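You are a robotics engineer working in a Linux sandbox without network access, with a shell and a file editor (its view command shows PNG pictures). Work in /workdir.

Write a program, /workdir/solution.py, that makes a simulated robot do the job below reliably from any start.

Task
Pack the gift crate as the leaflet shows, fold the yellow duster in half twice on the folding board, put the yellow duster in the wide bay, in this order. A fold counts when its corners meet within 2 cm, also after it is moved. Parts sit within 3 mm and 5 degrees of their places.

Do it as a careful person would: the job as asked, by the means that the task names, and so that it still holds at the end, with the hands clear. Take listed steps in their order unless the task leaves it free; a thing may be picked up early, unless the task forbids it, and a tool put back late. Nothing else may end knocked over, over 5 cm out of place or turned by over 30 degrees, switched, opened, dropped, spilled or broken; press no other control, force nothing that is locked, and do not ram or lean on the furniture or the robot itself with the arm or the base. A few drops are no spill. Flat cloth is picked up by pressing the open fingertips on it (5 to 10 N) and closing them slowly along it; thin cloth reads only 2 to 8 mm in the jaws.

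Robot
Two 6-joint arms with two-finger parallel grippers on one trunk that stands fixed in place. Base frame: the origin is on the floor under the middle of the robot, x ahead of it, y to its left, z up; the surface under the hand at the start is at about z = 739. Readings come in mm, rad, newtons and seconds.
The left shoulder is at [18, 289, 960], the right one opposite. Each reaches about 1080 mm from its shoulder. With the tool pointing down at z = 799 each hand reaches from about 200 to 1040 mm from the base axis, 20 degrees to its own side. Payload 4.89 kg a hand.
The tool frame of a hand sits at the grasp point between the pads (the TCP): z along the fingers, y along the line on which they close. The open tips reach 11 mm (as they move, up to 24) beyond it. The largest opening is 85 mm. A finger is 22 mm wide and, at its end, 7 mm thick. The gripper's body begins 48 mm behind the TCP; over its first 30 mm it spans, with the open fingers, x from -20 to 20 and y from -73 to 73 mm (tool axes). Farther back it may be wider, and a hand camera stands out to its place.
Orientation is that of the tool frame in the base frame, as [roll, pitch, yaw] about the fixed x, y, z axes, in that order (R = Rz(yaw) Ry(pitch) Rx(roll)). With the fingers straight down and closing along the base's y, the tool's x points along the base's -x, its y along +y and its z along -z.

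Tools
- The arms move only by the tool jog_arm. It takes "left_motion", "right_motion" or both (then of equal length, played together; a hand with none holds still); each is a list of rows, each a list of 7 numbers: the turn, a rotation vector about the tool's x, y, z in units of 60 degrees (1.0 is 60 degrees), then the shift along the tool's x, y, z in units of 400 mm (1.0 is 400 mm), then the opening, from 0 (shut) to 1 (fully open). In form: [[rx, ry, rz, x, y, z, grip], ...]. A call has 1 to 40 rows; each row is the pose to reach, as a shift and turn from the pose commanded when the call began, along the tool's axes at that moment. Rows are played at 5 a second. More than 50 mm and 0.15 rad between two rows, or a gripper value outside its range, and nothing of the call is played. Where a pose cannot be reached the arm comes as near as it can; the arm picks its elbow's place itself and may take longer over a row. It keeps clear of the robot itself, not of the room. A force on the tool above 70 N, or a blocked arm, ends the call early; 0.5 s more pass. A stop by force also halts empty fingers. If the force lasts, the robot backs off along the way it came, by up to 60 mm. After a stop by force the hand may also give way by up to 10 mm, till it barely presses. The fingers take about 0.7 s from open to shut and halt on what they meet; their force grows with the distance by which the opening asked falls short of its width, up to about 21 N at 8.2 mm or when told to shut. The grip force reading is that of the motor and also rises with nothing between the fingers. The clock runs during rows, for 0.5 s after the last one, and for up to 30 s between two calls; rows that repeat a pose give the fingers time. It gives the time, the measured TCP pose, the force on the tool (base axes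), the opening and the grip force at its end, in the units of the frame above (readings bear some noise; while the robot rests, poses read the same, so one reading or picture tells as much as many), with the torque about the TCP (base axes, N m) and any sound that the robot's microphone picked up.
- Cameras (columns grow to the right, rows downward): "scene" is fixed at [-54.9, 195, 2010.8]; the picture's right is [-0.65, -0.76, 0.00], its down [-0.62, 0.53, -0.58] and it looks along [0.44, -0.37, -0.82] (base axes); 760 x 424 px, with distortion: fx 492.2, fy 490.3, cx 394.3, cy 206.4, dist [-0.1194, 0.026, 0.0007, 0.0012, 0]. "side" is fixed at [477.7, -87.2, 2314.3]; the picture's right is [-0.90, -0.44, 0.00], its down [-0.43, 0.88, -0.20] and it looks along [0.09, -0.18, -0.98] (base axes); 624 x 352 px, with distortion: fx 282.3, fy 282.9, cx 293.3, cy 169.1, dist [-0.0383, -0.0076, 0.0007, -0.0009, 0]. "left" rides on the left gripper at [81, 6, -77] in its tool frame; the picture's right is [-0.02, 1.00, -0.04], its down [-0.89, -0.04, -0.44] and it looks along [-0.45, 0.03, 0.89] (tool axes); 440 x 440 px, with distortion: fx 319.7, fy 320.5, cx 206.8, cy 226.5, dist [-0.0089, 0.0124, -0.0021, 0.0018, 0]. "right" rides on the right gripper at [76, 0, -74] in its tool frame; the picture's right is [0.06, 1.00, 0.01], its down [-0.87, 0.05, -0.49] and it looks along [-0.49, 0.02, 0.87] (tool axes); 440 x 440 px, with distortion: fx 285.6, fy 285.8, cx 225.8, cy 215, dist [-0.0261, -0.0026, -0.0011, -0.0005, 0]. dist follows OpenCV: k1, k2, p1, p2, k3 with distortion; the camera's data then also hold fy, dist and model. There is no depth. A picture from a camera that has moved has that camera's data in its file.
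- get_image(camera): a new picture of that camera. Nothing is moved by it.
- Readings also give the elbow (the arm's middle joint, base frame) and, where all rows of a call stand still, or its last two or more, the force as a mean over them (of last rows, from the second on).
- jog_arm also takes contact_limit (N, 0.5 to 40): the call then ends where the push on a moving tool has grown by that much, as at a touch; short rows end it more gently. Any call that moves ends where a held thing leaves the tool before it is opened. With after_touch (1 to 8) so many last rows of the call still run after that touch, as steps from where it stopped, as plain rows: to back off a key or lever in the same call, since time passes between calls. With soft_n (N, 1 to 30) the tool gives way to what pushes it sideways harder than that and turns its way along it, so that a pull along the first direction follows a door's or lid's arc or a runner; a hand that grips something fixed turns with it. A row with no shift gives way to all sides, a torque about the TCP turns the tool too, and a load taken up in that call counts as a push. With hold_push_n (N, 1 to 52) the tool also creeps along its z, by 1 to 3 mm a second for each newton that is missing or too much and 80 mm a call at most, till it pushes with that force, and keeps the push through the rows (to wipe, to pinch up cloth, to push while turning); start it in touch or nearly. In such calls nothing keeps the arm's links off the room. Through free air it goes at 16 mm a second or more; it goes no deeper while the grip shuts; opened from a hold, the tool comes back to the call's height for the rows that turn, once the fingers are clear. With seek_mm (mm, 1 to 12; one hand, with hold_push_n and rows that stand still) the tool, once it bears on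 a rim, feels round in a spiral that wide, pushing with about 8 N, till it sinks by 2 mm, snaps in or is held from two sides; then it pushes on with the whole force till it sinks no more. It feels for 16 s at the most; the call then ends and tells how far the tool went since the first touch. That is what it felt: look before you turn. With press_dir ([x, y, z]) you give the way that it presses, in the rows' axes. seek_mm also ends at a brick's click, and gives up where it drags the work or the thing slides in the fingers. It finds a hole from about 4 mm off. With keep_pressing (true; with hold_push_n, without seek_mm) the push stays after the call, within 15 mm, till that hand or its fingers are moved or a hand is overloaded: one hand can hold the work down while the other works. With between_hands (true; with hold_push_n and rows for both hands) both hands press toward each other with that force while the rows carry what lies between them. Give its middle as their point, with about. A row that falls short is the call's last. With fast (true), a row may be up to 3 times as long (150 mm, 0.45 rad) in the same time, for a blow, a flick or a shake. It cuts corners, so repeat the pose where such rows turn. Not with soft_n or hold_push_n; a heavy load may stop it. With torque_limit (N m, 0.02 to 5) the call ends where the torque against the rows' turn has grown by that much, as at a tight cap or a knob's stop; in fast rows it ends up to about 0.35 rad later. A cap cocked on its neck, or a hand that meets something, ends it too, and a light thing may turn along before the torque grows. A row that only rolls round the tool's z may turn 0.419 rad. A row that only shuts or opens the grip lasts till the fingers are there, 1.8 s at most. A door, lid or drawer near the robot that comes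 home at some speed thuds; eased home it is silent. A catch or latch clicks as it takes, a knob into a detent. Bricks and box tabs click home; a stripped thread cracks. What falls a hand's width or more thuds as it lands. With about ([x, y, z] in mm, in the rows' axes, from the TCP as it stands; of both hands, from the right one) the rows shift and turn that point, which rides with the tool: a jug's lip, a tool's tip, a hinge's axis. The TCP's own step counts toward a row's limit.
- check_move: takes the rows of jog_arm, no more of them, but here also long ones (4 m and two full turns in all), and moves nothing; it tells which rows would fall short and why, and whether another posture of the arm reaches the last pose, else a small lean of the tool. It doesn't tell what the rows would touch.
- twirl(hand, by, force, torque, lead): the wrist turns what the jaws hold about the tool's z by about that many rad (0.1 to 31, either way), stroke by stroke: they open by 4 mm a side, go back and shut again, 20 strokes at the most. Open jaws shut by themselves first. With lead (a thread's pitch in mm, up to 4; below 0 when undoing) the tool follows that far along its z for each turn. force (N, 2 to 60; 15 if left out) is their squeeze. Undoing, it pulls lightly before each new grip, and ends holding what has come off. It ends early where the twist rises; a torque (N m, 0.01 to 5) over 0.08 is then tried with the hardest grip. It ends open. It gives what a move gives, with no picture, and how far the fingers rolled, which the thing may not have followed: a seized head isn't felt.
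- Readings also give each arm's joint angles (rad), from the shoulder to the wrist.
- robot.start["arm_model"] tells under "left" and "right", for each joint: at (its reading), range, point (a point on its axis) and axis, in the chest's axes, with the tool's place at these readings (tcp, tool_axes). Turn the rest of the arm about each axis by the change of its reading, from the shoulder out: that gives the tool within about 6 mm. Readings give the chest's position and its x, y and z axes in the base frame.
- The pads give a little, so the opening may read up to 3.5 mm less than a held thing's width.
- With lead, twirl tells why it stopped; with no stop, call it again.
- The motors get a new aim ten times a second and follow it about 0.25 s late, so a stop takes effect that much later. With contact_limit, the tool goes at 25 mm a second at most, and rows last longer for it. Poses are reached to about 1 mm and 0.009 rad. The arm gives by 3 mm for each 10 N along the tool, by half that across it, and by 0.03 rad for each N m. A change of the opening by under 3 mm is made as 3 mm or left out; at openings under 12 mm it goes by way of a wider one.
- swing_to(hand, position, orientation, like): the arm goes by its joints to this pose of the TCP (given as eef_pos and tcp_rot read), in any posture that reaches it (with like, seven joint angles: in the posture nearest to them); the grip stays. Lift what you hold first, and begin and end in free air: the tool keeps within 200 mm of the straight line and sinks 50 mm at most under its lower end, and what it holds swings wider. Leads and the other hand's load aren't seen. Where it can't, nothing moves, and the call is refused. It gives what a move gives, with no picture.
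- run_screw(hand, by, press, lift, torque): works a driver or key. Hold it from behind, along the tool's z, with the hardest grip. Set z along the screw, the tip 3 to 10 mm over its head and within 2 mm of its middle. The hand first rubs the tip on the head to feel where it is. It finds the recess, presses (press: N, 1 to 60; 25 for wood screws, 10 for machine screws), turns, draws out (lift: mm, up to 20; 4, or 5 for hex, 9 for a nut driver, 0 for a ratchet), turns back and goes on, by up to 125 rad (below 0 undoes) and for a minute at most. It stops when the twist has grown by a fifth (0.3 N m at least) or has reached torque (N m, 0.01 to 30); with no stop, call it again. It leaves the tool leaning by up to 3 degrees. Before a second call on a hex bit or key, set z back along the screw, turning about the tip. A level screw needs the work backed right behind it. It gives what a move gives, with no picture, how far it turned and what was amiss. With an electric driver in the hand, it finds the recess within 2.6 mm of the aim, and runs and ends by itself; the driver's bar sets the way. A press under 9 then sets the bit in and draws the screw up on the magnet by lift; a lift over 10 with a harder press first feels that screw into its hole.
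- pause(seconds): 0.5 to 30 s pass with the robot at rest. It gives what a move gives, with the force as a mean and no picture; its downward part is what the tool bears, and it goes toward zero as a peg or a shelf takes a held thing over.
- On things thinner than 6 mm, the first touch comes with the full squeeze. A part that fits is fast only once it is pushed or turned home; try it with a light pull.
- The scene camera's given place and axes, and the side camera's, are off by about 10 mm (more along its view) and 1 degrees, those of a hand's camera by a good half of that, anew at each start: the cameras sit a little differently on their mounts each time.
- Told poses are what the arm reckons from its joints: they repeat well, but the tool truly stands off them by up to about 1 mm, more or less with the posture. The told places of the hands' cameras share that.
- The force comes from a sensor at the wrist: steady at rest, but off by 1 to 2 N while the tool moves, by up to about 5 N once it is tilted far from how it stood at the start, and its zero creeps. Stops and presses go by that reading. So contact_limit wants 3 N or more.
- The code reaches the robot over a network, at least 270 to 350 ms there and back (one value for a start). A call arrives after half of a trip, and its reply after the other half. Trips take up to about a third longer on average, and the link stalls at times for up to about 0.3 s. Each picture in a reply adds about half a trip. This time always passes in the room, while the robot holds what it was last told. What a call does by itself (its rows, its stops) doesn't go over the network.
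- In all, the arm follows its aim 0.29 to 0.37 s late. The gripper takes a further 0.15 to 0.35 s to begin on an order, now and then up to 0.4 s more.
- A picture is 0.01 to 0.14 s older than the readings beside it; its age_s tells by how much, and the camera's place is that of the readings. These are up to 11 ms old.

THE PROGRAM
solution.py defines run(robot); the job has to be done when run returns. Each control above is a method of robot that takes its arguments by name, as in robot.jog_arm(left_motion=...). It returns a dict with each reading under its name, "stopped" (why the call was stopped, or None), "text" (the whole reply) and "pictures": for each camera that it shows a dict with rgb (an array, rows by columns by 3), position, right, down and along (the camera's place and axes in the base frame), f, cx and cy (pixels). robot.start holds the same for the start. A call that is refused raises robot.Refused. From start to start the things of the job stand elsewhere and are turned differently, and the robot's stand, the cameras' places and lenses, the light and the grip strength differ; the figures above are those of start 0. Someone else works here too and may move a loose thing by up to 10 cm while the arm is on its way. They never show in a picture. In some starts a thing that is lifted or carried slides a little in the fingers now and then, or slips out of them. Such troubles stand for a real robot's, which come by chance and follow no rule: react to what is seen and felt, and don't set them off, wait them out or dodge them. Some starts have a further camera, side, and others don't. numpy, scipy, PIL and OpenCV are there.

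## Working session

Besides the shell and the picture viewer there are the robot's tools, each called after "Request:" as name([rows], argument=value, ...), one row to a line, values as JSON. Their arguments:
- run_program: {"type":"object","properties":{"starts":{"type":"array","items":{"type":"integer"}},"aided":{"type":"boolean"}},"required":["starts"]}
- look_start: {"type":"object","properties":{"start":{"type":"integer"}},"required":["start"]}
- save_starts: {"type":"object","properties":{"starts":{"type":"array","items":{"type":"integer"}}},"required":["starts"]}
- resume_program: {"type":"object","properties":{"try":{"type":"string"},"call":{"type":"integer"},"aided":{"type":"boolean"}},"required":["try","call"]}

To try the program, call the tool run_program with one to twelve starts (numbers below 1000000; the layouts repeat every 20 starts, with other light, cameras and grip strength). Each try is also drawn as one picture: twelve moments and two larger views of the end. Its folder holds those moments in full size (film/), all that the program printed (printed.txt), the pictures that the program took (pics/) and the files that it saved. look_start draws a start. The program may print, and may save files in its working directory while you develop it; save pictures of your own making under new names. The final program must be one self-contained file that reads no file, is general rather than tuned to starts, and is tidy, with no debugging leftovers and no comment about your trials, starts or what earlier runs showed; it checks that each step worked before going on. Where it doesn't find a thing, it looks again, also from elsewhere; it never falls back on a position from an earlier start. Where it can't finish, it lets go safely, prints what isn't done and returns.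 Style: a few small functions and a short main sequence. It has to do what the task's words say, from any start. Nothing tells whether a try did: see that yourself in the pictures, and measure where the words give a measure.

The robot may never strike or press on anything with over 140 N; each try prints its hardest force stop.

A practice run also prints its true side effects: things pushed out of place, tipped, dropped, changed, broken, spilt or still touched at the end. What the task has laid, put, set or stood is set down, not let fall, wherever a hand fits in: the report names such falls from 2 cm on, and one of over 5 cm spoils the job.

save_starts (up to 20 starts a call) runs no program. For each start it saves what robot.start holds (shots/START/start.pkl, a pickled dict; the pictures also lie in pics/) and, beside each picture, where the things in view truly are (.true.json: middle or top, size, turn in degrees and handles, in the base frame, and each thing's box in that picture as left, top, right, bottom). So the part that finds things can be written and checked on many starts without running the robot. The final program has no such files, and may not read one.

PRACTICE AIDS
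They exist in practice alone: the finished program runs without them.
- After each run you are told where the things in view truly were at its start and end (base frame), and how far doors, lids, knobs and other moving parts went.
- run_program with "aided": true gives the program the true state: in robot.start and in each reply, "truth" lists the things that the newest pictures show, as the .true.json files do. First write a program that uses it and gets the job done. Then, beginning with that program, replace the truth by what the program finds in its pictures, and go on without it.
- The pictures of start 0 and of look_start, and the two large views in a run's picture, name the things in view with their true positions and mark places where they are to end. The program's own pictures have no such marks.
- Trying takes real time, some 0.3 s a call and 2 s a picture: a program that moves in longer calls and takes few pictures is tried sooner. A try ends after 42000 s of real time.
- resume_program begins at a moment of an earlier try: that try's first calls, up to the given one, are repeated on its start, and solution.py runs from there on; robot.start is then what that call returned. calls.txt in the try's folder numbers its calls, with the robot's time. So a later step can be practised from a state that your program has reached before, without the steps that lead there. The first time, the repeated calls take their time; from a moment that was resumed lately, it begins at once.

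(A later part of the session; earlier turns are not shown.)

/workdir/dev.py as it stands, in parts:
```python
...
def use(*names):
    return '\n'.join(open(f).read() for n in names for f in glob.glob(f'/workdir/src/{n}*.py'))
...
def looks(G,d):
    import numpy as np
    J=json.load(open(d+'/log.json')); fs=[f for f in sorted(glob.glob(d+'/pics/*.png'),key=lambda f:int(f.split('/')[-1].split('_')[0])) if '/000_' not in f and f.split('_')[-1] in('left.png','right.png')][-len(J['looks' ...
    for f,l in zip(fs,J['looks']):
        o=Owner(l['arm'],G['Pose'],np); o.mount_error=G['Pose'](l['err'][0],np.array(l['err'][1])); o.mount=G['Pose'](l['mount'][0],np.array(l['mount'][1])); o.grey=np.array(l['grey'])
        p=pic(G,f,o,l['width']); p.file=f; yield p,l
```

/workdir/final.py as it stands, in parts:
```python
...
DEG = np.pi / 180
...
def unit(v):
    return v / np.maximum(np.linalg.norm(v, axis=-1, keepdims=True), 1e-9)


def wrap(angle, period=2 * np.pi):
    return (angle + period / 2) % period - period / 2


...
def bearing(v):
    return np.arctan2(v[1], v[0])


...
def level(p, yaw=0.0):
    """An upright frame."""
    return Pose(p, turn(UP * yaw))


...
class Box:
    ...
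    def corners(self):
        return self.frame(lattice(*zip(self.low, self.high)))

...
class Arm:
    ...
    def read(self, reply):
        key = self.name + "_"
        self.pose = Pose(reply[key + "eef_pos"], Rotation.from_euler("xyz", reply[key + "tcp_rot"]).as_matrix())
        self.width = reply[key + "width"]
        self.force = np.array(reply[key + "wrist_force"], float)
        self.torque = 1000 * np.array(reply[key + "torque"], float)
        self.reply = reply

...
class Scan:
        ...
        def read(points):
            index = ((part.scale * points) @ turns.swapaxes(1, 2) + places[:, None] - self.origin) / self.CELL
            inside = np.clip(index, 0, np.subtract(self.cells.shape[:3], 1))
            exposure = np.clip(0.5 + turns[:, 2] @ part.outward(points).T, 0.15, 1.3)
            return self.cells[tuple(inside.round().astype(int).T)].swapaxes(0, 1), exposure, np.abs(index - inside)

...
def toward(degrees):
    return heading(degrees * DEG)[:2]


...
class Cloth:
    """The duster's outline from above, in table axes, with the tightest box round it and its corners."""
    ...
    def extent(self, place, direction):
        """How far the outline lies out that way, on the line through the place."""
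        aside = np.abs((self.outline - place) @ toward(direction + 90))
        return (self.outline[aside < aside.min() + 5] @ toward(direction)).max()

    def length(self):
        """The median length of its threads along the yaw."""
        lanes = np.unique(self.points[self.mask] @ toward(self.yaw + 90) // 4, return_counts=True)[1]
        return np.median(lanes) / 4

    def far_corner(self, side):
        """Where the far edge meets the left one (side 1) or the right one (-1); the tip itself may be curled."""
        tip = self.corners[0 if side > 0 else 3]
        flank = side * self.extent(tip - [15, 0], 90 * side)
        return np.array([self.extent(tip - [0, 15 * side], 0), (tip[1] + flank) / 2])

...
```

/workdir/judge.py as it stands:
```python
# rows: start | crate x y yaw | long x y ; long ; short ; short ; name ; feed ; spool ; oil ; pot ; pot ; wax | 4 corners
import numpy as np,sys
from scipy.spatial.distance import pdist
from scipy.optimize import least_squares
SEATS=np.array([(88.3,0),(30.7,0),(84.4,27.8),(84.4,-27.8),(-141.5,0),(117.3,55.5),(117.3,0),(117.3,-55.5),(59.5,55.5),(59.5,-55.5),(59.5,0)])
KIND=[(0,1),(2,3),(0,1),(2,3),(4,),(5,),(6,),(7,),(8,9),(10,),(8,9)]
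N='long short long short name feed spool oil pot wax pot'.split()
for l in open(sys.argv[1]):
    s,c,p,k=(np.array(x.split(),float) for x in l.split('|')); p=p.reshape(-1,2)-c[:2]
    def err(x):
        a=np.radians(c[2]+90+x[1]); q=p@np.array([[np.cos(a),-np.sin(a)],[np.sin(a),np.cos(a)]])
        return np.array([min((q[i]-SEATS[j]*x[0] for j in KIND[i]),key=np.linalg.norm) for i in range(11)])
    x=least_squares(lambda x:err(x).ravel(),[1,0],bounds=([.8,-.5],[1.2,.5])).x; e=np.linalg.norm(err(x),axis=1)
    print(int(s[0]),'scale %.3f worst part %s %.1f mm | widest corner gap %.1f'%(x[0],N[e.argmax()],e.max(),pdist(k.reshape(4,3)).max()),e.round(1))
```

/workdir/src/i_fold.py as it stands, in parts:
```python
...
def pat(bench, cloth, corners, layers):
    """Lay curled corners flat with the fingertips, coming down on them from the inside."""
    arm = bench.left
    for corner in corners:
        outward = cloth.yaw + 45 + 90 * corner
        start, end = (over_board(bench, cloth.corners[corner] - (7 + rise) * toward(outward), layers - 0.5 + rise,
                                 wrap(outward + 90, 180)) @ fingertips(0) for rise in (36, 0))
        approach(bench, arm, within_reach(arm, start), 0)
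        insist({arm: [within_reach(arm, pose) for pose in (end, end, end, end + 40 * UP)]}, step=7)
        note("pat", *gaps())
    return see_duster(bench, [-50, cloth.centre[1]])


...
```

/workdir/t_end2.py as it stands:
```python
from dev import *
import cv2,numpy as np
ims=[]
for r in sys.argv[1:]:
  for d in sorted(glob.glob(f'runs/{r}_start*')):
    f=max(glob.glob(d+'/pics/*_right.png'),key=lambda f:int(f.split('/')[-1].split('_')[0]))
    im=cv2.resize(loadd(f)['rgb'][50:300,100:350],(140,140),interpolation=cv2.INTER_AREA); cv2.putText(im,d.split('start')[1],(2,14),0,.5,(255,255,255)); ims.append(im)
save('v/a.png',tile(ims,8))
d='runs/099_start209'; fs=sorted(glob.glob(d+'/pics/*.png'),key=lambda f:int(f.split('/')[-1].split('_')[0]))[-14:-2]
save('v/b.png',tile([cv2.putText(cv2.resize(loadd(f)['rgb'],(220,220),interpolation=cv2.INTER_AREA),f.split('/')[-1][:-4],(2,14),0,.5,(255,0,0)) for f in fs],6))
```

Request:
run_program(starts=[212,213,214,215,216,217,218,219,220,222,224,229], aided=false)

```text
start 212: the program ran to its end; ended at 1346 s after 706 calls; force stops 0; side effects: none; picture: runs/100_start212/film.png
truly, at the start (base frame, mm): long pale divider middle [787.0, -36.0, 762.0], turned -83.0 degrees; short dark divider middle [718.0, -39.0, 762.0], turned -82.0 degrees; long pale divider middle [821.0, -24.0, 762.0], turned -82.0 degrees; short dark divider middle [752.0, -34.0, 762.0], turned -82.0 degrees; name board middle [686.0, -59.0, 762.0], turned -80.0 degrees; feed bottle middle [648.0, -156.0, 781.0], turned -92.0 degrees; twine spool middle [552.0, -135.0, 769.0], turned 79.0 degrees; oil bottle middle [441.0, 40.0, 781.0], turned -143.0 degrees; seedling pot middle [507.0, -2.0, 769.0], turned -78.0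 degrees; wax jar middle [622.0, 29.0, 768.0], turned 40.0 degrees; seedling pot middle [628.0, -66.0, 769.0], turned 106.0 degrees; yellow duster middle [552.0, 407.0, 759.0], its own corners [[613.0, 500.0, 759.0], [636.0, 434.0, 754.0], [448.0, 333.0, 742.0], [559.0, 476.0, 753.0]], 29% lying open; folding board top [577.0, 456.0, 742.0], turned -82.0 degrees; wide bay top [535.0, 164.0, 742.0], turned -90.0 degrees; gift crate middle [595.0, 164.0, 761.0], turned -90.0 degrees; wooden pot middle [934.0, -316.0, 1207.0], turned -80.0 degrees
truly, at the end (base frame, mm): long pale divider middle [686.0, 163.0, 763.0], turned -90.0 degrees; short dark divider middle [683.0, 191.0, 763.0], turned -1.0 degrees; long pale divider middle [628.0, 163.0, 763.0], turned -90.0 degrees; short dark divider middle [682.0, 134.0, 763.0], turned -1.0 degrees; name board middle [451.0, 165.0, 763.0], turned -90.0 degrees; feed bottle middle [716.0, 218.0, 787.0], turned -55.0 degrees; twine spool middle [717.0, 164.0, 775.0], turned 101.0 degrees; oil bottle middle [714.0, 106.0, 787.0], turned -122.0 degrees; seedling pot middle [657.0, 220.0, 775.0], turned -90.0 degrees; wax jar middle [658.0, 163.0, 774.0], turned 76.0 degrees; seedling pot middle [657.0, 106.0, 775.0], turned 90.0 degrees; yellow duster middle [540.0, 158.0, 746.0], its own corners [[476.0, 218.0, 744.0], [484.0, 218.0, 746.0], [469.0, 210.0, 745.0], [482.0, 220.0, 743.0]], 27% lying open; folding board top [577.0, 456.0, 742.0], turned -82.0 degrees; wide bay top [536.0, 164.0, 742.0], turned -90.0 degrees; gift crate middle [595.0, 163.0, 761.0], turned -90.0 degrees; leaflet middle [950.0, 227.0, 863.0], turned -75.0 degrees
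Done: the crate is packed and the folded duster lies in its wide bay.

start 213: the program ran to its end; ended at 1359 s after 707 calls; force stops 0; side effects: none; picture: runs/100_start213/film.png
truly, at the start (base frame, mm): long pale divider middle [829.0, 63.0, 772.0], turned -77.0 degrees; short dark divider middle [761.0, 48.0, 772.0], turned -77.0 degrees; long pale divider middle [727.0, 40.0, 772.0], turned 103.0 degrees; short dark divider middle [795.0, 55.0, 772.0], turned -77.0 degrees; name board middle [863.0, 71.0, 772.0], turned 103.0 degrees; feed bottle middle [584.0, -3.0, 792.0], turned 75.0 degrees; twine spool middle [658.0, -40.0, 780.0], turned 153.0 degrees; oil bottle middle [597.0, -100.0, 792.0], turned 27.0 degrees; seedling pot middle [533.0, -33.0, 779.0], turned -76.0 degrees; wax jar middle [559.0, 80.0, 779.0], turned -110.0 degrees; seedling pot middle [660.0, 96.0, 779.0], turned 20.0 degrees; yellow duster middle [571.0, 527.0, 769.0], its own corners [[622.0, 634.0, 770.0], [665.0, 566.0, 757.0], [501.0, 420.0, 753.0], [473.0, 575.0, 753.0]], 37% lying open; folding board top [583.0, 531.0, 752.0], turned -77.0 degrees; wide bay top [562.0, 227.0, 753.0], turned -79.0 degrees; gift crate middle [621.0, 238.0, 771.0], turned -79.0 degrees
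truly, at the end (base frame, mm): long pale divider middle [710.0, 255.0, 773.0], turned -80.0 degrees; short dark divider middle [701.0, 282.0, 773.0], turned 10.0 degrees; long pale divider middle [652.0, 244.0, 773.0], turned 100.0 degrees; short dark divider middle [711.0, 226.0, 773.0], turned 10.0 degrees; name board middle [476.0, 213.0, 773.0], turned 101.0 degrees; feed bottle middle [728.0, 316.0, 798.0], turned 98.0 degrees; twine spool middle [740.0, 260.0, 786.0], turned -175.0 degrees; oil bottle middle [749.0, 203.0, 798.0], turned 55.0 degrees; seedling pot middle [670.0, 306.0, 785.0], turned 10.0 degrees; wax jar middle [681.0, 249.0, 785.0], turned -143.0 degrees; seedling pot middle [690.0, 193.0, 785.0], turned 10.0 degrees; yellow duster middle [567.0, 227.0, 758.0], its own corners [[494.0, 277.0, 758.0], [500.0, 276.0, 758.0], [487.0, 268.0, 762.0], [500.0, 275.0, 754.0]], 26% lying open; folding board top [583.0, 531.0, 752.0], turned -77.0 degrees; wide bay top [562.0, 227.0, 753.0], turned -80.0 degrees; gift crate middle [620.0, 238.0, 771.0], turned -80.0 degrees; leaflet middle [977.0, 222.0, 887.0], turned -72.0 degrees
Done: the crate is packed and the folded duster lies in its wide bay.

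start 214: the program ran to its end; ended at 1574 s after 813 calls; force stops 0; side effects: none; picture: runs/100_start214/film.png
truly, at the start (base frame, mm): long pale divider middle [785.0, -79.0, 776.0], turned -86.0 degrees; short dark divider middle [713.0, -75.0, 776.0], turned -84.0 degrees; long pale divider middle [751.0, -88.0, 776.0], turned 97.0 degrees; short dark divider middle [820.0, -64.0, 776.0], turned 96.0 degrees; name board middle [677.0, -78.0, 776.0], turned -84.0 degrees; feed bottle middle [514.0, -119.0, 796.0], turned -104.0 degrees; twine spool middle [600.0, -24.0, 783.0], turned -82.0 degrees; oil bottle middle [497.0, -200.0, 796.0], turned 105.0 degrees; seedling pot middle [617.0, -189.0, 783.0], turned -56.0 degrees; wax jar middle [510.0, -30.0, 782.0], turned -107.0 degrees; seedling pot middle [606.0, -104.0, 783.0], turned -79.0 degrees; yellow duster middle [613.0, 396.0, 772.0], its own corners [[679.0, 491.0, 769.0], [695.0, 417.0, 769.0], [538.0, 304.0, 755.0], [510.0, 427.0, 755.0]], 33% lying open; folding board top [595.0, 426.0, 755.0], turned -84.0 degrees; wide bay top [555.0, 130.0, 756.0], turned -90.0 degrees; wooden pot middle [918.0, -361.0, 1217.0], turned -82.0 degrees; gift crate middle [616.0, 130.0, 775.0], turned -90.0 degrees
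truly, at the end (base frame, mm): long pale divider middle [647.0, 129.0, 777.0], turned -90.0 degrees; short dark divider middle [704.0, 159.0, 777.0], turned 1.0 degrees; long pale divider middle [708.0, 130.0, 777.0], turned 90.0 degrees; short dark divider middle [704.0, 100.0, 777.0], turned 1.0 degrees; name board middle [464.0, 129.0, 777.0], turned -90.0 degrees; feed bottle middle [737.0, 190.0, 802.0], turned -80.0 degrees; twine spool middle [738.0, 130.0, 790.0], turned -74.0 degrees; oil bottle middle [739.0, 72.0, 802.0], turned 129.0 degrees; seedling pot middle [677.0, 71.0, 789.0], turned -90.0 degrees; wax jar middle [677.0, 131.0, 789.0], turned -68.0 degrees; seedling pot middle [677.0, 189.0, 789.0], turned -89.0 degrees; yellow duster middle [558.0, 135.0, 759.0], its own corners [[497.0, 202.0, 758.0], [497.0, 195.0, 762.0], [502.0, 194.0, 757.0], [498.0, 196.0, 758.0]], 26% lying open; folding board top [595.0, 426.0, 755.0], turned -84.0 degrees; wide bay top [553.0, 129.0, 756.0], turned -89.0 degrees; gift crate middle [614.0, 130.0, 775.0], turned -89.0 degrees; leaflet middle [955.0, 153.0, 876.0], turned -88.0 degrees
Done: the crate is packed and the folded duster lies in its wide bay.

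start 215: the program ran to its end; ended at 1176 s after 601 calls; force stops 0; side effects: none; picture: runs/100_start215/film.png
truly, at the start (base frame, mm): long pale divider middle [698.0, -300.0, 770.0], turned 85.0 degrees; short dark divider middle [768.0, -306.0, 770.0], turned 85.0 degrees; long pale divider middle [627.0, -286.0, 770.0], turned -95.0 degrees; short dark divider middle [733.0, -294.0, 770.0], turned 85.0 degrees; name board middle [663.0, -297.0, 770.0], turned 85.0 degrees; feed bottle middle [703.0, -430.0, 790.0], turned 36.0 degrees; twine spool middle [447.0, -239.0, 778.0], turned 125.0 degrees; oil bottle middle [426.0, -344.0, 790.0], turned -72.0 degrees; seedling pot middle [564.0, -397.0, 777.0], turned -113.0 degrees; wax jar middle [535.0, -313.0, 777.0], turned -73.0 degrees; seedling pot middle [553.0, -202.0, 777.0], turned 85.0 degrees; yellow duster middle [627.0, 192.0, 766.0], its own corners [[680.0, 298.0, 766.0], [702.0, 229.0, 767.0], [557.0, 103.0, 750.0], [537.0, 246.0, 751.0]], 34% lying open; folding board top [637.0, 217.0, 750.0], turned -95.0 degrees; wide bay top [534.0, -64.0, 751.0], turned -92.0 degrees; gift crate middle [594.0, -67.0, 769.0], turned -92.0 degrees; wooden pot middle [812.0, -616.0, 1215.0], turned -93.0 degrees
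truly, at the end (base frame, mm): long pale divider middle [688.0, -69.0, 771.0], turned 88.0 degrees; short dark divider middle [683.0, -99.0, 771.0], turned -2.0 degrees; long pale divider middle [628.0, -68.0, 771.0], turned -93.0 degrees; short dark divider middle [685.0, -41.0, 771.0], turned -3.0 degrees; name board middle [449.0, -60.0, 771.0], turned 88.0 degrees; feed bottle middle [720.0, -14.0, 796.0], turned 129.0 degrees; twine spool middle [718.0, -72.0, 784.0], turned 127.0 degrees; oil bottle middle [715.0, -129.0, 796.0], turned -55.0 degrees; seedling pot middle [656.0, -127.0, 783.0], turned -92.0 degrees; wax jar middle [657.0, -70.0, 783.0], turned -10.0 degrees; seedling pot middle [661.0, -12.0, 783.0], turned 88.0 degrees; yellow duster middle [537.0, -67.0, 755.0], its own corners [[474.0, -7.0, 751.0], [476.0, -13.0, 752.0], [481.0, 2.0, 753.0], [479.0, -5.0, 753.0]], 26% lying open; folding board top [637.0, 217.0, 750.0], turned -95.0 degrees; wide bay top [536.0, -64.0, 751.0], turned -92.0 degrees; gift crate middle [596.0, -66.0, 769.0], turned -92.0 degrees; leaflet middle [981.0, -130.0, 884.0], turned -95.0 degrees
Done: the crate is packed and the folded duster lies in its wide bay.

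start 216: the program ran to its end; ended at 1335 s after 681 calls; force stops 0; side effects: none; picture: runs/100_start216/film.png
truly, at the start (base frame, mm): long pale divider middle [654.0, -365.0, 756.0], turned -97.0 degrees; short dark divider middle [584.0, -356.0, 756.0], turned -97.0 degrees; long pale divider middle [689.0, -369.0, 756.0], turned -97.0 degrees; short dark divider middle [551.0, -342.0, 756.0], turned 82.0 degrees; name board middle [619.0, -360.0, 756.0], turned 83.0 degrees; feed bottle middle [376.0, -310.0, 776.0], turned -155.0 degrees; twine spool middle [460.0, -279.0, 764.0], turned -144.0 degrees; oil bottle middle [750.0, -434.0, 776.0], turned -111.0 degrees; seedling pot middle [488.0, -374.0, 763.0], turned 30.0 degrees; wax jar middle [379.0, -426.0, 763.0], turned -175.0 degrees; seedling pot middle [408.0, -368.0, 763.0], turned 59.0 degrees; yellow duster middle [565.0, 167.0, 753.0], its own corners [[657.0, 207.0, 741.0], [653.0, 131.0, 748.0], [440.0, 138.0, 736.0], [592.0, 226.0, 747.0]], 31% lying open; folding board top [582.0, 159.0, 736.0], turned -97.0 degrees; wide bay top [459.0, -123.0, 737.0], turned -101.0 degrees; gift crate middle [518.0, -134.0, 755.0], turned -101.0 degrees; leaflet middle [881.0, -173.0, 859.0], turned -103.0 degrees
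truly, at the end (base frame, mm): long pale divider middle [609.0, -150.0, 757.0], turned -100.0 degrees; short dark divider middle [610.0, -121.0, 757.0], turned -10.0 degrees; long pale divider middle [550.0, -138.0, 757.0], turned -100.0 degrees; short dark divider middle [600.0, -177.0, 757.0], turned -11.0 degrees; name board middle [372.0, -108.0, 757.0], turned 80.0 degrees; feed bottle middle [649.0, -99.0, 782.0], turned -128.0 degrees; twine spool middle [638.0, -155.0, 770.0], turned -147.0 degrees; oil bottle middle [628.0, -212.0, 782.0], turned -99.0 degrees; seedling pot middle [568.0, -201.0, 769.0], turned -10.0 degrees; wax jar middle [579.0, -145.0, 769.0], turned -88.0 degrees; seedling pot middle [589.0, -87.0, 769.0], turned -10.0 degrees; yellow duster middle [466.0, -125.0, 740.0], its own corners [[416.0, -54.0, 738.0], [424.0, -56.0, 739.0], [408.0, -56.0, 737.0], [417.0, -53.0, 737.0]], 27% lying open; folding board top [582.0, 159.0, 736.0], turned -97.0 degrees; wide bay top [459.0, -123.0, 737.0], turned -100.0 degrees; gift crate middle [518.0, -133.0, 755.0], turned -100.0 degrees; leaflet middle [881.0, -173.0, 859.0], turned -103.0 degrees
Done: the crate is packed and the folded duster lies in its wide bay.

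start 217: the program ran to its end; ended at 1396 s after 715 calls; force stops 0; side effects: none; picture: runs/100_start217/film.png
truly, at the start (base frame, mm): long pale divider middle [770.0, -334.0, 769.0], turned -93.0 degrees; short dark divider middle [702.0, -331.0, 769.0], turned -93.0 degrees; long pale divider middle [803.0, -336.0, 769.0], turned -93.0 degrees; short dark divider middle [736.0, -337.0, 769.0], turned -91.0 degrees; name board middle [668.0, -329.0, 769.0], turned -93.0 degrees; feed bottle middle [500.0, -344.0, 788.0], turned 110.0 degrees; twine spool middle [571.0, -255.0, 776.0], turned -96.0 degrees; oil bottle middle [473.0, -215.0, 788.0], turned -116.0 degrees; seedling pot middle [623.0, -433.0, 776.0], turned -78.0 degrees; wax jar middle [466.0, -416.0, 775.0], turned -11.0 degrees; seedling pot middle [592.0, -375.0, 776.0], turned -85.0 degrees; yellow duster middle [652.0, 225.0, 766.0], its own corners [[739.0, 287.0, 762.0], [727.0, 205.0, 754.0], [546.0, 185.0, 751.0], [615.0, 319.0, 751.0]], 35% lying open; folding board top [660.0, 182.0, 750.0], turned -93.0 degrees; wide bay top [564.0, -109.0, 751.0], turned -102.0 degrees; gift crate middle [620.0, -121.0, 768.0], turned -102.0 degrees; wooden pot middle [859.0, -645.0, 1212.0], turned -91.0 degrees
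truly, at the end (base frame, mm): long pale divider middle [706.0, -139.0, 770.0], turned -102.0 degrees; short dark divider middle [707.0, -111.0, 770.0], turned -12.0 degrees; long pale divider middle [650.0, -127.0, 770.0], turned -102.0 degrees; short dark divider middle [696.0, -164.0, 770.0], turned -12.0 degrees; name board middle [483.0, -90.0, 770.0], turned 78.0 degrees; feed bottle middle [746.0, -91.0, 794.0], turned 130.0 degrees; twine spool middle [734.0, -145.0, 782.0], turned -90.0 degrees; oil bottle middle [723.0, -198.0, 794.0], turned -131.0 degrees; seedling pot middle [666.0, -186.0, 782.0], turned -103.0 degrees; wax jar middle [678.0, -132.0, 781.0], turned 56.0 degrees; seedling pot middle [690.0, -80.0, 782.0], turned -12.0 degrees; yellow duster middle [566.0, -115.0, 754.0], its own corners [[513.0, -42.0, 753.0], [518.0, -44.0, 754.0], [508.0, -46.0, 756.0], [519.0, -48.0, 752.0]], 26% lying open; folding board top [660.0, 182.0, 750.0], turned -93.0 degrees; wide bay top [564.0, -108.0, 751.0], turned -102.0 degrees; gift crate middle [620.0, -120.0, 768.0], turned -102.0 degrees; leaflet middle [965.0, -209.0, 871.0], turned -83.0 degrees
Done: the crate is packed and the folded duster lies in its wide bay.

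start 218: the program ran to its end; ended at 1200 s after 640 calls; force stops 0; side effects: none; picture: runs/100_start218/film.png
truly, at the start (base frame, mm): long pale divider middle [797.0, -71.0, 771.0], turned -78.0 degrees; short dark divider middle [722.0, -72.0, 771.0], turned -78.0 degrees; long pale divider middle [831.0, -49.0, 771.0], turned -78.0 degrees; short dark divider middle [758.0, -64.0, 771.0], turned -78.0 degrees; name board middle [685.0, -80.0, 771.0], turned -78.0 degrees; feed bottle middle [533.0, -170.0, 793.0], turned -108.0 degrees; twine spool middle [468.0, -50.0, 779.0], turned -133.0 degrees; oil bottle middle [562.0, -32.0, 793.0], turned 16.0 degrees; seedling pot middle [758.0, -198.0, 779.0], turned -172.0 degrees; wax jar middle [633.0, -210.0, 778.0], turned -98.0 degrees; seedling pot middle [607.0, -124.0, 779.0], turned 73.0 degrees; yellow duster middle [536.0, 347.0, 765.0], its own corners [[554.0, 463.0, 771.0], [609.0, 414.0, 754.0], [471.0, 249.0, 750.0], [509.0, 396.0, 769.0]], 32% lying open; folding board top [550.0, 412.0, 750.0], turned -78.0 degrees; wide bay top [556.0, 109.0, 751.0], turned -68.0 degrees; gift crate middle [615.0, 134.0, 770.0], turned -68.0 degrees; wooden pot middle [959.0, -333.0, 1213.0], turned -76.0 degrees
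truly, at the end (base frame, mm): long pale divider middle [646.0, 147.0, 772.0], turned -67.0 degrees; short dark divider middle [712.0, 142.0, 772.0], turned 22.0 degrees; long pale divider middle [704.0, 172.0, 772.0], turned -67.0 degrees; short dark divider middle [688.0, 198.0, 772.0], turned 23.0 degrees; name board middle [471.0, 73.0, 772.0], turned -68.0 degrees; feed bottle middle [710.0, 241.0, 799.0], turned -70.0 degrees; twine spool middle [735.0, 185.0, 786.0], turned -92.0 degrees; oil bottle middle [757.0, 128.0, 799.0], turned 40.0 degrees; seedling pot middle [698.0, 103.0, 785.0], turned -68.0 degrees; wax jar middle [676.0, 159.0, 785.0], turned -102.0 degrees; seedling pot middle [652.0, 216.0, 785.0], turned 112.0 degrees; yellow duster middle [558.0, 110.0, 754.0], its own corners [[477.0, 138.0, 751.0], [480.0, 140.0, 752.0], [473.0, 143.0, 753.0], [485.0, 146.0, 754.0]], 26% lying open; folding board top [550.0, 412.0, 750.0], turned -78.0 degrees; wide bay top [555.0, 110.0, 751.0], turned -68.0 degrees; gift crate middle [614.0, 134.0, 770.0], turned -68.0 degrees; leaflet middle [942.0, 204.0, 878.0], turned -68.0 degrees
Done: the crate is packed and the folded duster lies in its wide bay.

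start 219: the program ran to its end; ended at 1180 s after 602 calls; force stops 0; side effects: none; picture: runs/100_start219/film.png
truly, at the start (base frame, mm): long pale divider middle [810.0, -266.0, 755.0], turned -92.0 degrees; short dark divider middle [740.0, -271.0, 755.0], turned -91.0 degrees; long pale divider middle [844.0, -254.0, 755.0], turned -91.0 degrees; short dark divider middle [775.0, -271.0, 755.0], turned -91.0 degrees; name board middle [705.0, -270.0, 755.0], turned -91.0 degrees; feed bottle middle [519.0, -257.0, 775.0], turned 136.0 degrees; twine spool middle [609.0, -166.0, 763.0], turned -139.0 degrees; oil bottle middle [626.0, -239.0, 775.0], turned -83.0 degrees; seedling pot middle [738.0, -385.0, 762.0], turned -152.0 degrees; wax jar middle [662.0, -353.0, 762.0], turned -65.0 degrees; seedling pot middle [573.0, -313.0, 762.0], turned 152.0 degrees; yellow duster middle [656.0, 215.0, 751.0], its own corners [[744.0, 301.0, 750.0], [744.0, 229.0, 745.0], [563.0, 155.0, 736.0], [555.0, 273.0, 736.0]], 35% lying open; folding board top [679.0, 240.0, 736.0], turned -91.0 degrees; wide bay top [589.0, -32.0, 736.0], turned -99.0 degrees; wooden pot middle [910.0, -578.0, 1198.0], turned -89.0 degrees; gift crate middle [648.0, -41.0, 754.0], turned -99.0 degrees
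truly, at the end (base frame, mm): long pale divider middle [679.0, -46.0, 756.0], turned -99.0 degrees; short dark divider middle [729.0, -82.0, 756.0], turned -9.0 degrees; long pale divider middle [737.0, -55.0, 756.0], turned -99.0 degrees; short dark divider middle [737.0, -26.0, 756.0], turned -9.0 degrees; name board middle [503.0, -18.0, 756.0], turned -99.0 degrees; feed bottle middle [775.0, -3.0, 781.0], turned 159.0 degrees; twine spool middle [767.0, -60.0, 769.0], turned -177.0 degrees; oil bottle middle [757.0, -116.0, 781.0], turned -76.0 degrees; seedling pot middle [698.0, -106.0, 768.0], turned -8.0 degrees; wax jar middle [708.0, -50.0, 768.0], turned -12.0 degrees; seedling pot middle [716.0, 6.0, 768.0], turned 171.0 degrees; yellow duster middle [590.0, -34.0, 739.0], its own corners [[537.0, 33.0, 737.0], [535.0, 33.0, 738.0], [536.0, 37.0, 738.0], [539.0, 31.0, 740.0]], 26% lying open; folding board top [679.0, 240.0, 736.0], turned -91.0 degrees; wide bay top [588.0, -32.0, 736.0], turned -99.0 degrees; gift crate middle [647.0, -41.0, 754.0], turned -99.0 degrees; leaflet middle [1007.0, -42.0, 858.0], turned -92.0 degrees
Done: the crate is packed and the folded duster lies in its wide bay.

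start 220: the program ran to its end; ended at 1359 s after 694 calls; force stops 0; side effects: none; picture: runs/100_start220/film.png
truly, at the start (base frame, mm): long pale divider middle [762.0, -275.0, 763.0], turned -96.0 degrees; short dark divider middle [695.0, -268.0, 763.0], turned -96.0 degrees; long pale divider middle [797.0, -271.0, 763.0], turned -97.0 degrees; short dark divider middle [727.0, -279.0, 763.0], turned -98.0 degrees; name board middle [661.0, -264.0, 763.0], turned -96.0 degrees; feed bottle middle [501.0, -171.0, 782.0], turned 104.0 degrees; twine spool middle [476.0, -328.0, 770.0], turned -69.0 degrees; oil bottle middle [625.0, -371.0, 782.0], turned 167.0 degrees; seedling pot middle [588.0, -196.0, 770.0], turned 156.0 degrees; wax jar middle [718.0, -384.0, 769.0], turned -3.0 degrees; seedling pot middle [526.0, -274.0, 770.0], turned 149.0 degrees; yellow duster middle [656.0, 206.0, 759.0], its own corners [[727.0, 296.0, 768.0], [745.0, 225.0, 744.0], [578.0, 151.0, 744.0], [647.0, 267.0, 749.0]], 32% lying open; folding board top [682.0, 246.0, 744.0], turned -96.0 degrees; wide bay top [579.0, -21.0, 744.0], turned -107.0 degrees; wooden pot middle [834.0, -590.0, 1207.0], turned -94.0 degrees; gift crate middle [634.0, -38.0, 762.0], turned -107.0 degrees
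truly, at the end (base frame, mm): long pale divider middle [720.0, -65.0, 764.0], turned -107.0 degrees; short dark divider middle [724.0, -38.0, 764.0], turned -17.0 degrees; long pale divider middle [665.0, -48.0, 764.0], turned -107.0 degrees; short dark divider middle [706.0, -90.0, 764.0], turned -17.0 degrees; name board middle [501.0, 3.0, 764.0], turned -107.0 degrees; feed bottle middle [765.0, -21.0, 788.0], turned 124.0 degrees; twine spool middle [747.0, -73.0, 776.0], turned -65.0 degrees; oil bottle middle [731.0, -126.0, 788.0], turned -174.0 degrees; seedling pot middle [675.0, -109.0, 776.0], turned -17.0 degrees; wax jar middle [692.0, -55.0, 775.0], turned 106.0 degrees; seedling pot middle [709.0, -2.0, 776.0], turned -108.0 degrees; yellow duster middle [582.0, -29.0, 750.0], its own corners [[537.0, 47.0, 750.0], [543.0, 42.0, 750.0], [526.0, 40.0, 755.0], [544.0, 44.0, 746.0]], 26% lying open; folding board top [682.0, 246.0, 744.0], turned -96.0 degrees; wide bay top [580.0, -21.0, 744.0], turned -107.0 degrees; gift crate middle [636.0, -39.0, 762.0], turned -107.0 degrees; leaflet middle [979.0, -158.0, 871.0], turned -91.0 degrees
Done: the crate is packed and the folded duster lies in its wide bay.

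start 222: the program ran to its end; ended at 1460 s after 777 calls; force stops 0; side effects: none; picture: runs/100_start222/film.png
truly, at the start (base frame, mm): long pale divider middle [713.0, 52.0, 764.0], turned -77.0 degrees; short dark divider middle [648.0, 41.0, 764.0], turned -76.0 degrees; long pale divider middle [746.0, 60.0, 764.0], turned -77.0 degrees; short dark divider middle [683.0, 36.0, 764.0], turned -77.0 degrees; name board middle [614.0, 38.0, 764.0], turned -74.0 degrees; feed bottle middle [501.0, 56.0, 783.0], turned -84.0 degrees; twine spool middle [497.0, -128.0, 771.0], turned -44.0 degrees; oil bottle middle [430.0, 38.0, 783.0], turned 61.0 degrees; seedling pot middle [576.0, -70.0, 771.0], turned -84.0 degrees; wax jar middle [527.0, -1.0, 770.0], turned 102.0 degrees; seedling pot middle [448.0, -63.0, 771.0], turned -60.0 degrees; yellow duster middle [439.0, 507.0, 761.0], its own corners [[501.0, 590.0, 759.0], [524.0, 527.0, 752.0], [342.0, 417.0, 746.0], [409.0, 580.0, 754.0]], 34% lying open; folding board top [462.0, 516.0, 745.0], turned -77.0 degrees; wide bay top [468.0, 241.0, 746.0], turned -83.0 degrees; gift crate middle [524.0, 248.0, 763.0], turned -83.0 degrees; wooden pot middle [888.0, -220.0, 1208.0], turned -74.0 degrees
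truly, at the end (base frame, mm): long pale divider middle [609.0, 258.0, 765.0], turned -83.0 degrees; short dark divider middle [609.0, 232.0, 765.0], turned 8.0 degrees; long pale divider middle [553.0, 251.0, 765.0], turned -83.0 degrees; short dark divider middle [602.0, 285.0, 765.0], turned 7.0 degrees; name board middle [385.0, 230.0, 765.0], turned -83.0 degrees; feed bottle middle [630.0, 316.0, 788.0], turned -45.0 degrees; twine spool middle [637.0, 262.0, 777.0], turned -5.0 degrees; oil bottle middle [643.0, 207.0, 788.0], turned 86.0 degrees; seedling pot middle [588.0, 202.0, 776.0], turned -83.0 degrees; wax jar middle [581.0, 255.0, 776.0], turned 81.0 degrees; seedling pot middle [574.0, 309.0, 776.0], turned -83.0 degrees; yellow duster middle [472.0, 244.0, 748.0], its own corners [[403.0, 299.0, 748.0], [406.0, 294.0, 755.0], [408.0, 296.0, 746.0], [401.0, 294.0, 748.0]], 26% lying open; folding board top [462.0, 516.0, 745.0], turned -77.0 degrees; wide bay top [467.0, 240.0, 746.0], turned -83.0 degrees; gift crate middle [523.0, 247.0, 763.0], turned -83.0 degrees; leaflet middle [842.0, 306.0, 881.0], turned -84.0 degrees
Done: the crate is packed and the folded duster lies in its wide bay.

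start 224: the program ran to its end; ended at 1504 s after 782 calls; force stops 0; side effects: none; picture: runs/100_start224/film.png
truly, at the start (base frame, mm): long pale divider middle [699.0, -271.0, 759.0], turned -95.0 degrees; short dark divider middle [629.0, -265.0, 759.0], turned -95.0 degrees; long pale divider middle [734.0, -274.0, 759.0], turned -95.0 degrees; short dark divider middle [664.0, -268.0, 759.0], turned -95.0 degrees; name board middle [594.0, -262.0, 759.0], turned -95.0 degrees; feed bottle middle [400.0, -287.0, 779.0], turned -174.0 degrees; twine spool middle [466.0, -256.0, 767.0], turned 39.0 degrees; oil bottle middle [462.0, -157.0, 779.0], turned -11.0 degrees; seedling pot middle [537.0, -362.0, 766.0], turned 163.0 degrees; wax jar middle [406.0, -360.0, 766.0], turned 40.0 degrees; seedling pot middle [540.0, -190.0, 766.0], turned 90.0 degrees; yellow duster middle [600.0, 210.0, 755.0], its own corners [[700.0, 288.0, 756.0], [686.0, 237.0, 746.0], [499.0, 153.0, 740.0], [564.0, 277.0, 757.0]], 31% lying open; folding board top [603.0, 249.0, 739.0], turned -95.0 degrees; wide bay top [507.0, -22.0, 740.0], turned -108.0 degrees; gift crate middle [563.0, -40.0, 758.0], turned -108.0 degrees; wooden pot middle [779.0, -583.0, 1205.0], turned -93.0 degrees
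truly, at the end (base frame, mm): long pale divider middle [593.0, -50.0, 760.0], turned -108.0 degrees; short dark divider middle [636.0, -93.0, 760.0], turned -18.0 degrees; long pale divider middle [649.0, -67.0, 760.0], turned -108.0 degrees; short dark divider middle [653.0, -38.0, 760.0], turned -18.0 degrees; name board middle [423.0, 6.0, 760.0], turned -108.0 degrees; feed bottle middle [694.0, -22.0, 785.0], turned -112.0 degrees; twine spool middle [677.0, -76.0, 773.0], turned 41.0 degrees; oil bottle middle [659.0, -131.0, 785.0], turned 7.0 degrees; seedling pot middle [638.0, -3.0, 772.0], turned -107.0 degrees; wax jar middle [621.0, -57.0, 772.0], turned 102.0 degrees; seedling pot middle [603.0, -112.0, 772.0], turned 72.0 degrees; yellow duster middle [507.0, -24.0, 743.0], its own corners [[461.0, 54.0, 743.0], [461.0, 49.0, 744.0], [464.0, 47.0, 741.0], [463.0, 50.0, 742.0]], 27% lying open; folding board top [603.0, 249.0, 739.0], turned -95.0 degrees; wide bay top [505.0, -21.0, 740.0], turned -108.0 degrees; gift crate middle [562.0, -39.0, 758.0], turned -108.0 degrees; leaflet middle [917.0, -72.0, 875.0], turned -85.0 degrees
Done: the crate is packed and the folded duster lies in its wide bay.

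start 229: the program ran to its end; ended at 1363 s after 694 calls; force stops 0; side effects: none; picture: runs/100_start229/film.png
truly, at the start (base frame, mm): long pale divider middle [815.0, 8.0, 759.0], turned -76.0 degrees; short dark divider middle [750.0, -8.0, 759.0], turned -76.0 degrees; long pale divider middle [848.0, 17.0, 759.0], turned -76.0 degrees; short dark divider middle [782.0, 0.0, 759.0], turned -76.0 degrees; name board middle [718.0, -20.0, 759.0], turned -74.0 degrees; feed bottle middle [556.0, 21.0, 779.0], turned -100.0 degrees; twine spool middle [654.0, 51.0, 766.0], turned -46.0 degrees; oil bottle middle [523.0, -22.0, 779.0], turned 119.0 degrees; seedling pot middle [662.0, -104.0, 766.0], turned 113.0 degrees; wax jar middle [618.0, -32.0, 765.0], turned 8.0 degrees; seedling pot middle [596.0, -119.0, 766.0], turned -68.0 degrees; yellow duster middle [552.0, 456.0, 755.0], its own corners [[612.0, 560.0, 754.0], [643.0, 504.0, 740.0], [478.0, 364.0, 740.0], [450.0, 503.0, 740.0]], 38% lying open; folding board top [560.0, 471.0, 740.0], turned -76.0 degrees; wide bay top [567.0, 201.0, 741.0], turned -73.0 degrees; gift crate middle [622.0, 218.0, 758.0], turned -73.0 degrees
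truly, at the end (base frame, mm): long pale divider middle [711.0, 243.0, 760.0], turned -73.0 degrees; short dark divider middle [714.0, 215.0, 760.0], turned 17.0 degrees; long pale divider middle [656.0, 227.0, 760.0], turned -73.0 degrees; short dark divider middle [700.0, 269.0, 760.0], turned 17.0 degrees; name board middle [490.0, 177.0, 760.0], turned -73.0 degrees; feed bottle middle [723.0, 304.0, 784.0], turned -67.0 degrees; twine spool middle [738.0, 251.0, 772.0], turned -26.0 degrees; oil bottle middle [755.0, 198.0, 784.0], turned 137.0 degrees; seedling pot middle [699.0, 182.0, 772.0], turned 17.0 degrees; wax jar middle [684.0, 235.0, 771.0], turned -5.0 degrees; seedling pot middle [667.0, 288.0, 772.0], turned -73.0 degrees; yellow duster middle [573.0, 201.0, 745.0], its own corners [[493.0, 239.0, 744.0], [495.0, 237.0, 745.0], [490.0, 234.0, 745.0], [502.0, 240.0, 742.0]], 26% lying open; folding board top [560.0, 471.0, 740.0], turned -76.0 degrees; wide bay top [571.0, 201.0, 741.0], turned -73.0 degrees; gift crate middle [626.0, 218.0, 758.0], turned -73.0 degrees; leaflet middle [982.0, 222.0, 859.0], turned -73.0 degrees
Done: the crate is packed and the folded duster lies in its wide bay.
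```

```bash
cd /workdir && cp solution.py final_100.py; cat > j100.txt <<'E'
212|595 163 -90|686 163 683 191 628 163 682 134 451 165 716 218 717 164 714 106 657 220 658 163 657 106|476 218 744 484 218 746 469 210 745 482 220 743
213|620 238 -80|710 255 701 282 652 244 711 226 476 213 728 316 740 260 749 203 670 306 681 249 690 193|494 277 758 500 276 758 487 268 762 500 275 754
214|614 130 -89|647 129 704 159 708 130 704 100 464 129 737 190 738 130 739 72 677 71 677 131 677 189|497 202 758 497 195 762 502 194 757 498 196 758
215|596 -66 -92|688 -69 683 -99 628 -68 685 -41 449 -60 720 -14 718 -72 715 -129 656 -127 657 -70 661 -12|474 -7 751 476 -13 752 481 2 753 479 -5 753
216|518 -133 -100|609 -150 610 -121 550 -138 600 -177 372 -108 649 -99 638 -155 628 -212 568 -201 579 -145 589 -87|416 -54 738 424 -56 739 408 -56 737 417 -53 737
217|620 -120 -102|706 -139 707 -111 650 -127 696 -164 483 -90 746 -91 734 -145 723 -198 666 -186 678 -132 690 -80|513 -42 753 518 -44 754 508 -46 756 519 -48 752
218|614 134 -68|646 147 712 142 704 172 688 198 471 73 710 241 735 185 757 128 698 103 676 159 652 216|477 138 751 480 140 752 473 143 753 485 146 754
219|647 -41 -99|679 -46 729 -82 737 -55 737 -26 503 -18 775 -3 767 -60 757 -116 698 -106 708 -50 716 6|537 33 737 535 33 738 536 37 738 539 31 740
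220|636 -39 -107|720 -65 724 -38 665 -48 706 -90 501 3 765 -21 747 -73 731 -126 675 -109 692 -55 709 -2|537 47 750 543 42 750 526 40 755 544 44 746
222|523 247 -83|609 258 609 232 553 251 602 285 385 230 630 316 637 262 643 207 588 202 581 255 574 309|403 299 748 406 294 755 408 296 746 401 294 748
224|562 -39 -108|593 -50 636 -93 649 -67 653 -38 423 6 694 -22 677 -76 659 -131 638 -3 621 -57 603 -112|461 54 743 461 49 744 464 47 741 463 50 742
229|626 218 -73|711 243 714 215 656 227 700 269 490 177 723 304 738 251 755 198 699 182 684 235 667 288|493 239 744 495 237 745 490 234 745 502 240 742
E
python3 judge.py j100.txt | cut -d[ -f1; python3 t_end2.py 100
```

```text
212 scale 1.029 worst part spool 2.1 mm | widest corner gap 17.0 
213 scale 1.033 worst part name 1.2 mm | widest corner gap 16.8 
214 scale 1.060 worst part short 1.5 mm | widest corner gap 9.5 
215 scale 1.040 worst part wax 1.5 mm | widest corner gap 15.8 
216 scale 1.044 worst part name 1.7 mm | widest corner gap 16.1 
217 scale 0.993 worst part pot 1.4 mm | widest corner gap 11.9 
218 scale 1.107 worst part name 2.0 mm | widest corner gap 12.4 
219 scale 1.029 worst part pot 1.1 mm | widest corner gap 7.0 
220 scale 0.994 worst part short 1.9 mm | widest corner gap 20.5 
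222 scale 0.981 worst part pot 1.4 mm | widest corner gap 9.4 
224 scale 1.031 worst part long 1.6 mm | widest corner gap 7.9 
229 scale 1.002 worst part short 1.0 mm | widest corner gap 13.7 
```

View /workdir/v/a.png

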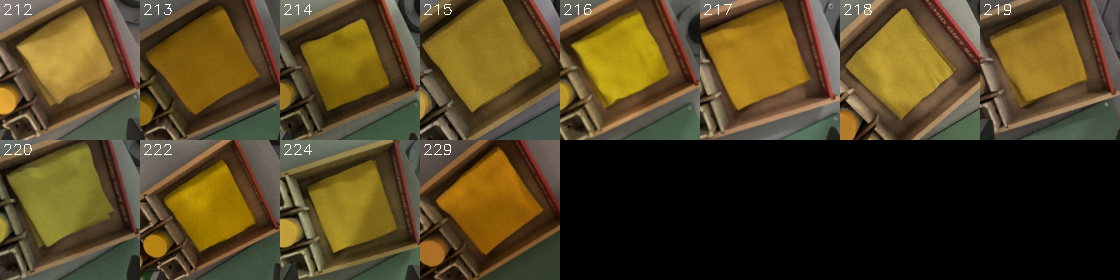

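```bash
cd /workdir; cat > t_f6.py <<'E'
import sys,glob,re,ast,numpy as np
from scipy.spatial.distance import pdist
def C(l): return np.array(ast.literal_eval(l[l.rindex('[['):]),float)
R={}
for r in sys.argv[1:]:
  for d in sorted(glob.glob(f'runs/{r}_start*')):
    L=open(d+'/notes.txt').read().split('\n')
    i1=[i for i,l in enumerate(L) if 'FOLD1' in l]; i2=[i for i,l in enumerate(L) if 'FOLD2' in l]; en=[l for l in L if ' END [' in l]
    if not i1: continue
    c0=C([l for l in L[:i1[0]] if ' over ' in l][-1]); c1=C(L[i1[0]])
    far=sorted(np.argsort(-c0[:,0])[:2],key=lambda k:c0[k,1]); near=sorted(np.argsort(c0[:,0])[:2],key=lambda k:c0[k,1])
    seq=''.join(str((C(l)@[1,-1,0]).argmax()) if 'ROUND' in l else '/' for l in L[:i1[0]] if 'ROUND' in l or 'FLAT' in l)[:-1]
    o=[far[0],near[0],near[1],far[1]]; e=np.eye(4)[:,:3]*70; c2=e
    if en: e=C(en[0])[o]; e=(e-e[0])[:,[1,0,2]]*[1,-1,1]; c2=C(L[i2[0]])[o]
    R.setdefault(far[0],[]).append((e,c2-c2[0],c1[near]-c1[far],seq))
f=lambda v:''.join('%5.1f'%x for x in np.ravel(v))
for b in sorted(R):
    print('b',b,' '.join('%s:%d'%(x[3],pdist(x[0]).max()) for x in sorted(R[b],key=lambda x:pdist(x[0]).max())))
    S=[x for x in R[b] if pdist(x[0]).max()<26]
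    for g in (np.mean,np.std) if S else (): print('   F1',f(g([x[2][:,:2] for x in S],0)),'| F2',f(g([x[1][1:,:2] for x in S],0)),'| END',f(g([x[0][1:,:2] for x in S],0)))
E
python3 t_f6.py 081 083 090 097 098
```

```text
b 0 00:4 0:4 0:5 0:5 0:6 00:6 0:7 0:7 0:7 0:8 0:8 0:8 00:9 0:9 0:9 0033211/0:9 0:9 00:10 0:10 0:10 0:12 0:12 0:12 00:13 0033211/0033211/0:15 0:18 00:23 0:24 0:27 00:34 00:35 0033211/0/3322/110:41 00:98 00:98
   F1  -1.8  1.8  3.5  0.0 | F2  -4.0 -1.5  2.7 -0.9 -2.9 -0.2 | END  -1.8  0.3  2.2  4.4 -1.0  3.7
   F1   4.5  3.9  6.6  3.8 | F2   3.2  5.0  4.0  3.5  5.5  5.4 | END   2.2  4.2  2.8  4.6  3.4  5.4
b 1 00/3/2/1:24
   F1   7.0  0.0 -2.0 -1.0 | F2   3.0  5.0  3.0  6.0 -1.0 12.0 | END   0.0  7.0  0.0 10.0 -5.0 18.0
   F1   0.0  0.0  0.0  0.0 | F2   0.0  0.0  0.0  0.0  0.0  0.0 | END   0.0  0.0  0.0  0.0  0.0  0.0
b 2 0/3/22:7 0033/2/110/332:11 1100322:11 00/332:11
   F1  -1.2 -3.0  3.8 -4.2 | F2  -0.5 -0.5  1.2 -0.5 -4.2  0.2 | END   0.5  1.0 -0.8  5.8 -2.8  4.5
   F1   3.3  2.9  3.6 12.0 | F2   1.8  2.7  4.8  2.6  1.5  4.4 | END   1.8  1.9  3.3  2.9  0.8  4.3
b 3 0/3:11 003:12 00/3:13 00332/1/0/3:13 00/33:14 0/3:14 0/3:15 00/3:15 0033:15 0/3:19 0/3:19 0/33:19 00/3:20 0/3:34 003:39 0/33:98
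   F1   1.8 -3.1 -7.9 -2.2 | F2   3.1  2.8 -1.4 -1.5 -4.5  7.8 | END   4.3  4.7  2.2  3.5 -2.0 13.8
   F1   2.4  2.4  5.1  4.1 | F2   3.6  4.3  2.8  5.7  2.4  4.7 | END   4.3  2.9  3.9  4.7  3.6  3.3
```

```bash
cd /workdir
cat > t_f7.py <<'E'
from dev import *
import ast,re
from multiprocessing import Pool
exec(use('a_','b_','c_','d_','g_'))
def C(l): return np.array(ast.literal_eval(l[l.rindex('[['):]),float)
def one(d):
    L=open(d+'/notes.txt').read().split('\n')
    i1=[i for i,l in enumerate(L) if 'FOLD1' in l]; i2=[i for i,l in enumerate(L) if 'FOLD2' in l]; en=[l for l in L if ' END [' in l]
    if not i1: return
    M=L[:i1[0]]; g=lambda w,k=-1:[l for l in M if w in l][k]
    c0=C(g(' over ')); c1=C(L[i1[0]]); far=sorted(np.argsort(-c0[:,0])[:2],key=lambda k:c0[k,1]); near=sorted(np.argsort(c0[:,0])[:2],key=lambda k:c0[k,1])
    a,b=C(g(' took ',-2)),C(g(' took ')); j=max(np.linalg.norm((a-c0)[far,:2],axis=1).max(),np.linalg.norm((b-a)[far,:2],axis=1).max())
    o=[far[0],near[0],near[1],far[1]]; out=dict(d=d,b=far[0],E=(c1[near]-c1[far])[:,:2],jolt=j,w=[float(g(' took ',k).split()[2]) for k in(-2,-1)],true=C(g('ROUND'))[o])
    if en: e=C(en[0])[o]; c2=C(L[i2[0]])[o]; out.update(end=(e-e[0])[:,[1,0,2]]*[1,-1,1],f2=c2-c2[0])
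    P=[(p,l) for p,l in looks(globals(),d) if 'see_duster' in l['by']]
    for n,t in (('flat',g('FLAT')),('over',g(' over '))):
        p,l=min(P,key=lambda x:abs(x[1]['t']-float(t.split()[0]))); c=Cloth(p,level(l['table'][:3],l['table'][3]))
        ang=[]
        for k in range(4):
            u,v=c.corners[k],c.corners[(k+1)%4]; s=(c.outline-u)@unit(v-u); h=(c.outline-u)@toward(bearing(v-u)/DEG+90); m=(s>25)&(s<np.linalg.norm(v-u)-25)&(abs(h)<25)
            ang.append(wrap(bearing(v-u)/DEG+np.polyfit(s[m],h[m],1)[0]/DEG,90))
        out[n]=dict(corners=c.corners,ang=np.array(ang),far=[c.far_corner(s) for s in(-1,1)],ny=[s*c.extent([-194.5,0],90*s) for s in(-1,1)],length=c.length())
    return out
R=[x for x in Pool(6).map(one,[d for r in sys.argv[1:] for d in sorted(glob.glob(f'runs/{r}_start*'))]) if x]
pickle.dump(R,open('v/f7.pkl','wb'))
dg=lambda c:np.linalg.norm(c[0,:2]-c[2,:2])-np.linalg.norm(c[1,:2]-c[3,:2])
for n,f in (('true diag',lambda x:-dg(x['true'])),('flat diag',lambda x:dg(x['flat']['corners'])),('flat ang',lambda x:x['flat']['ang']@[1,-1,1,-1]),('over ang',lambda x:x['over']['ang']@[1,0,1,-2])):
    for par in (0,1): print(n,par,' '.join('%.0f'%v for v in sorted(f(x) for x in R if x['b']%2==par)))
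E
python3 t_f7.py 081 083 090 097 098
```

```text
true diag 0 -18 -16 -15 -15 -13 -13 -12 -11 -11 -11 -10 -10 -9 -9 -8 -8 -8 -8 -8 -7 -7 -7 -6 -6 -5 -5 -4 -3 -3 -1 -1 -1 1 2 2 3 4 6
true diag 1 6 8 9 9 9 10 11 11 14 14 14 14 17 20 21 23 25
flat diag 0 -15 -13 -9 -8 -8 -8 -7 -7 -7 -7 -5 -5 -5 -4 -3 -3 -3 -3 -2 -1 -1 -1 1 1 1 1 2 3 3 3 4 6 6 7 8 8 8 10
flat diag 1 2 2 3 3 4 5 5 7 8 9 10 12 12 12 13 14 16
flat ang 0 -13 -9 -8 -8 -7 -7 -7 -6 -6 -6 -5 -5 -4 -4 -4 -4 -4 -4 -3 -3 -3 -3 -2 -2 -2 -2 -2 -2 -1 -1 -1 0 1 2 2 4 4 6
flat ang 1 6 6 6 7 7 7 7 7 7 7 8 8 8 8 8 9 9
over ang 0 -13 -8 -8 -7 -6 -6 -6 -5 -5 -4 -4 -4 -3 -3 -2 -2 -2 -2 -2 -2 -1 -1 -1 -1 -1 -0 -0 -0 0 0 0 1 1 2 4 4 5 6
over ang 1 6 8 8 8 9 9 9 9 9 10 10 10 11 11 11 12 13
```

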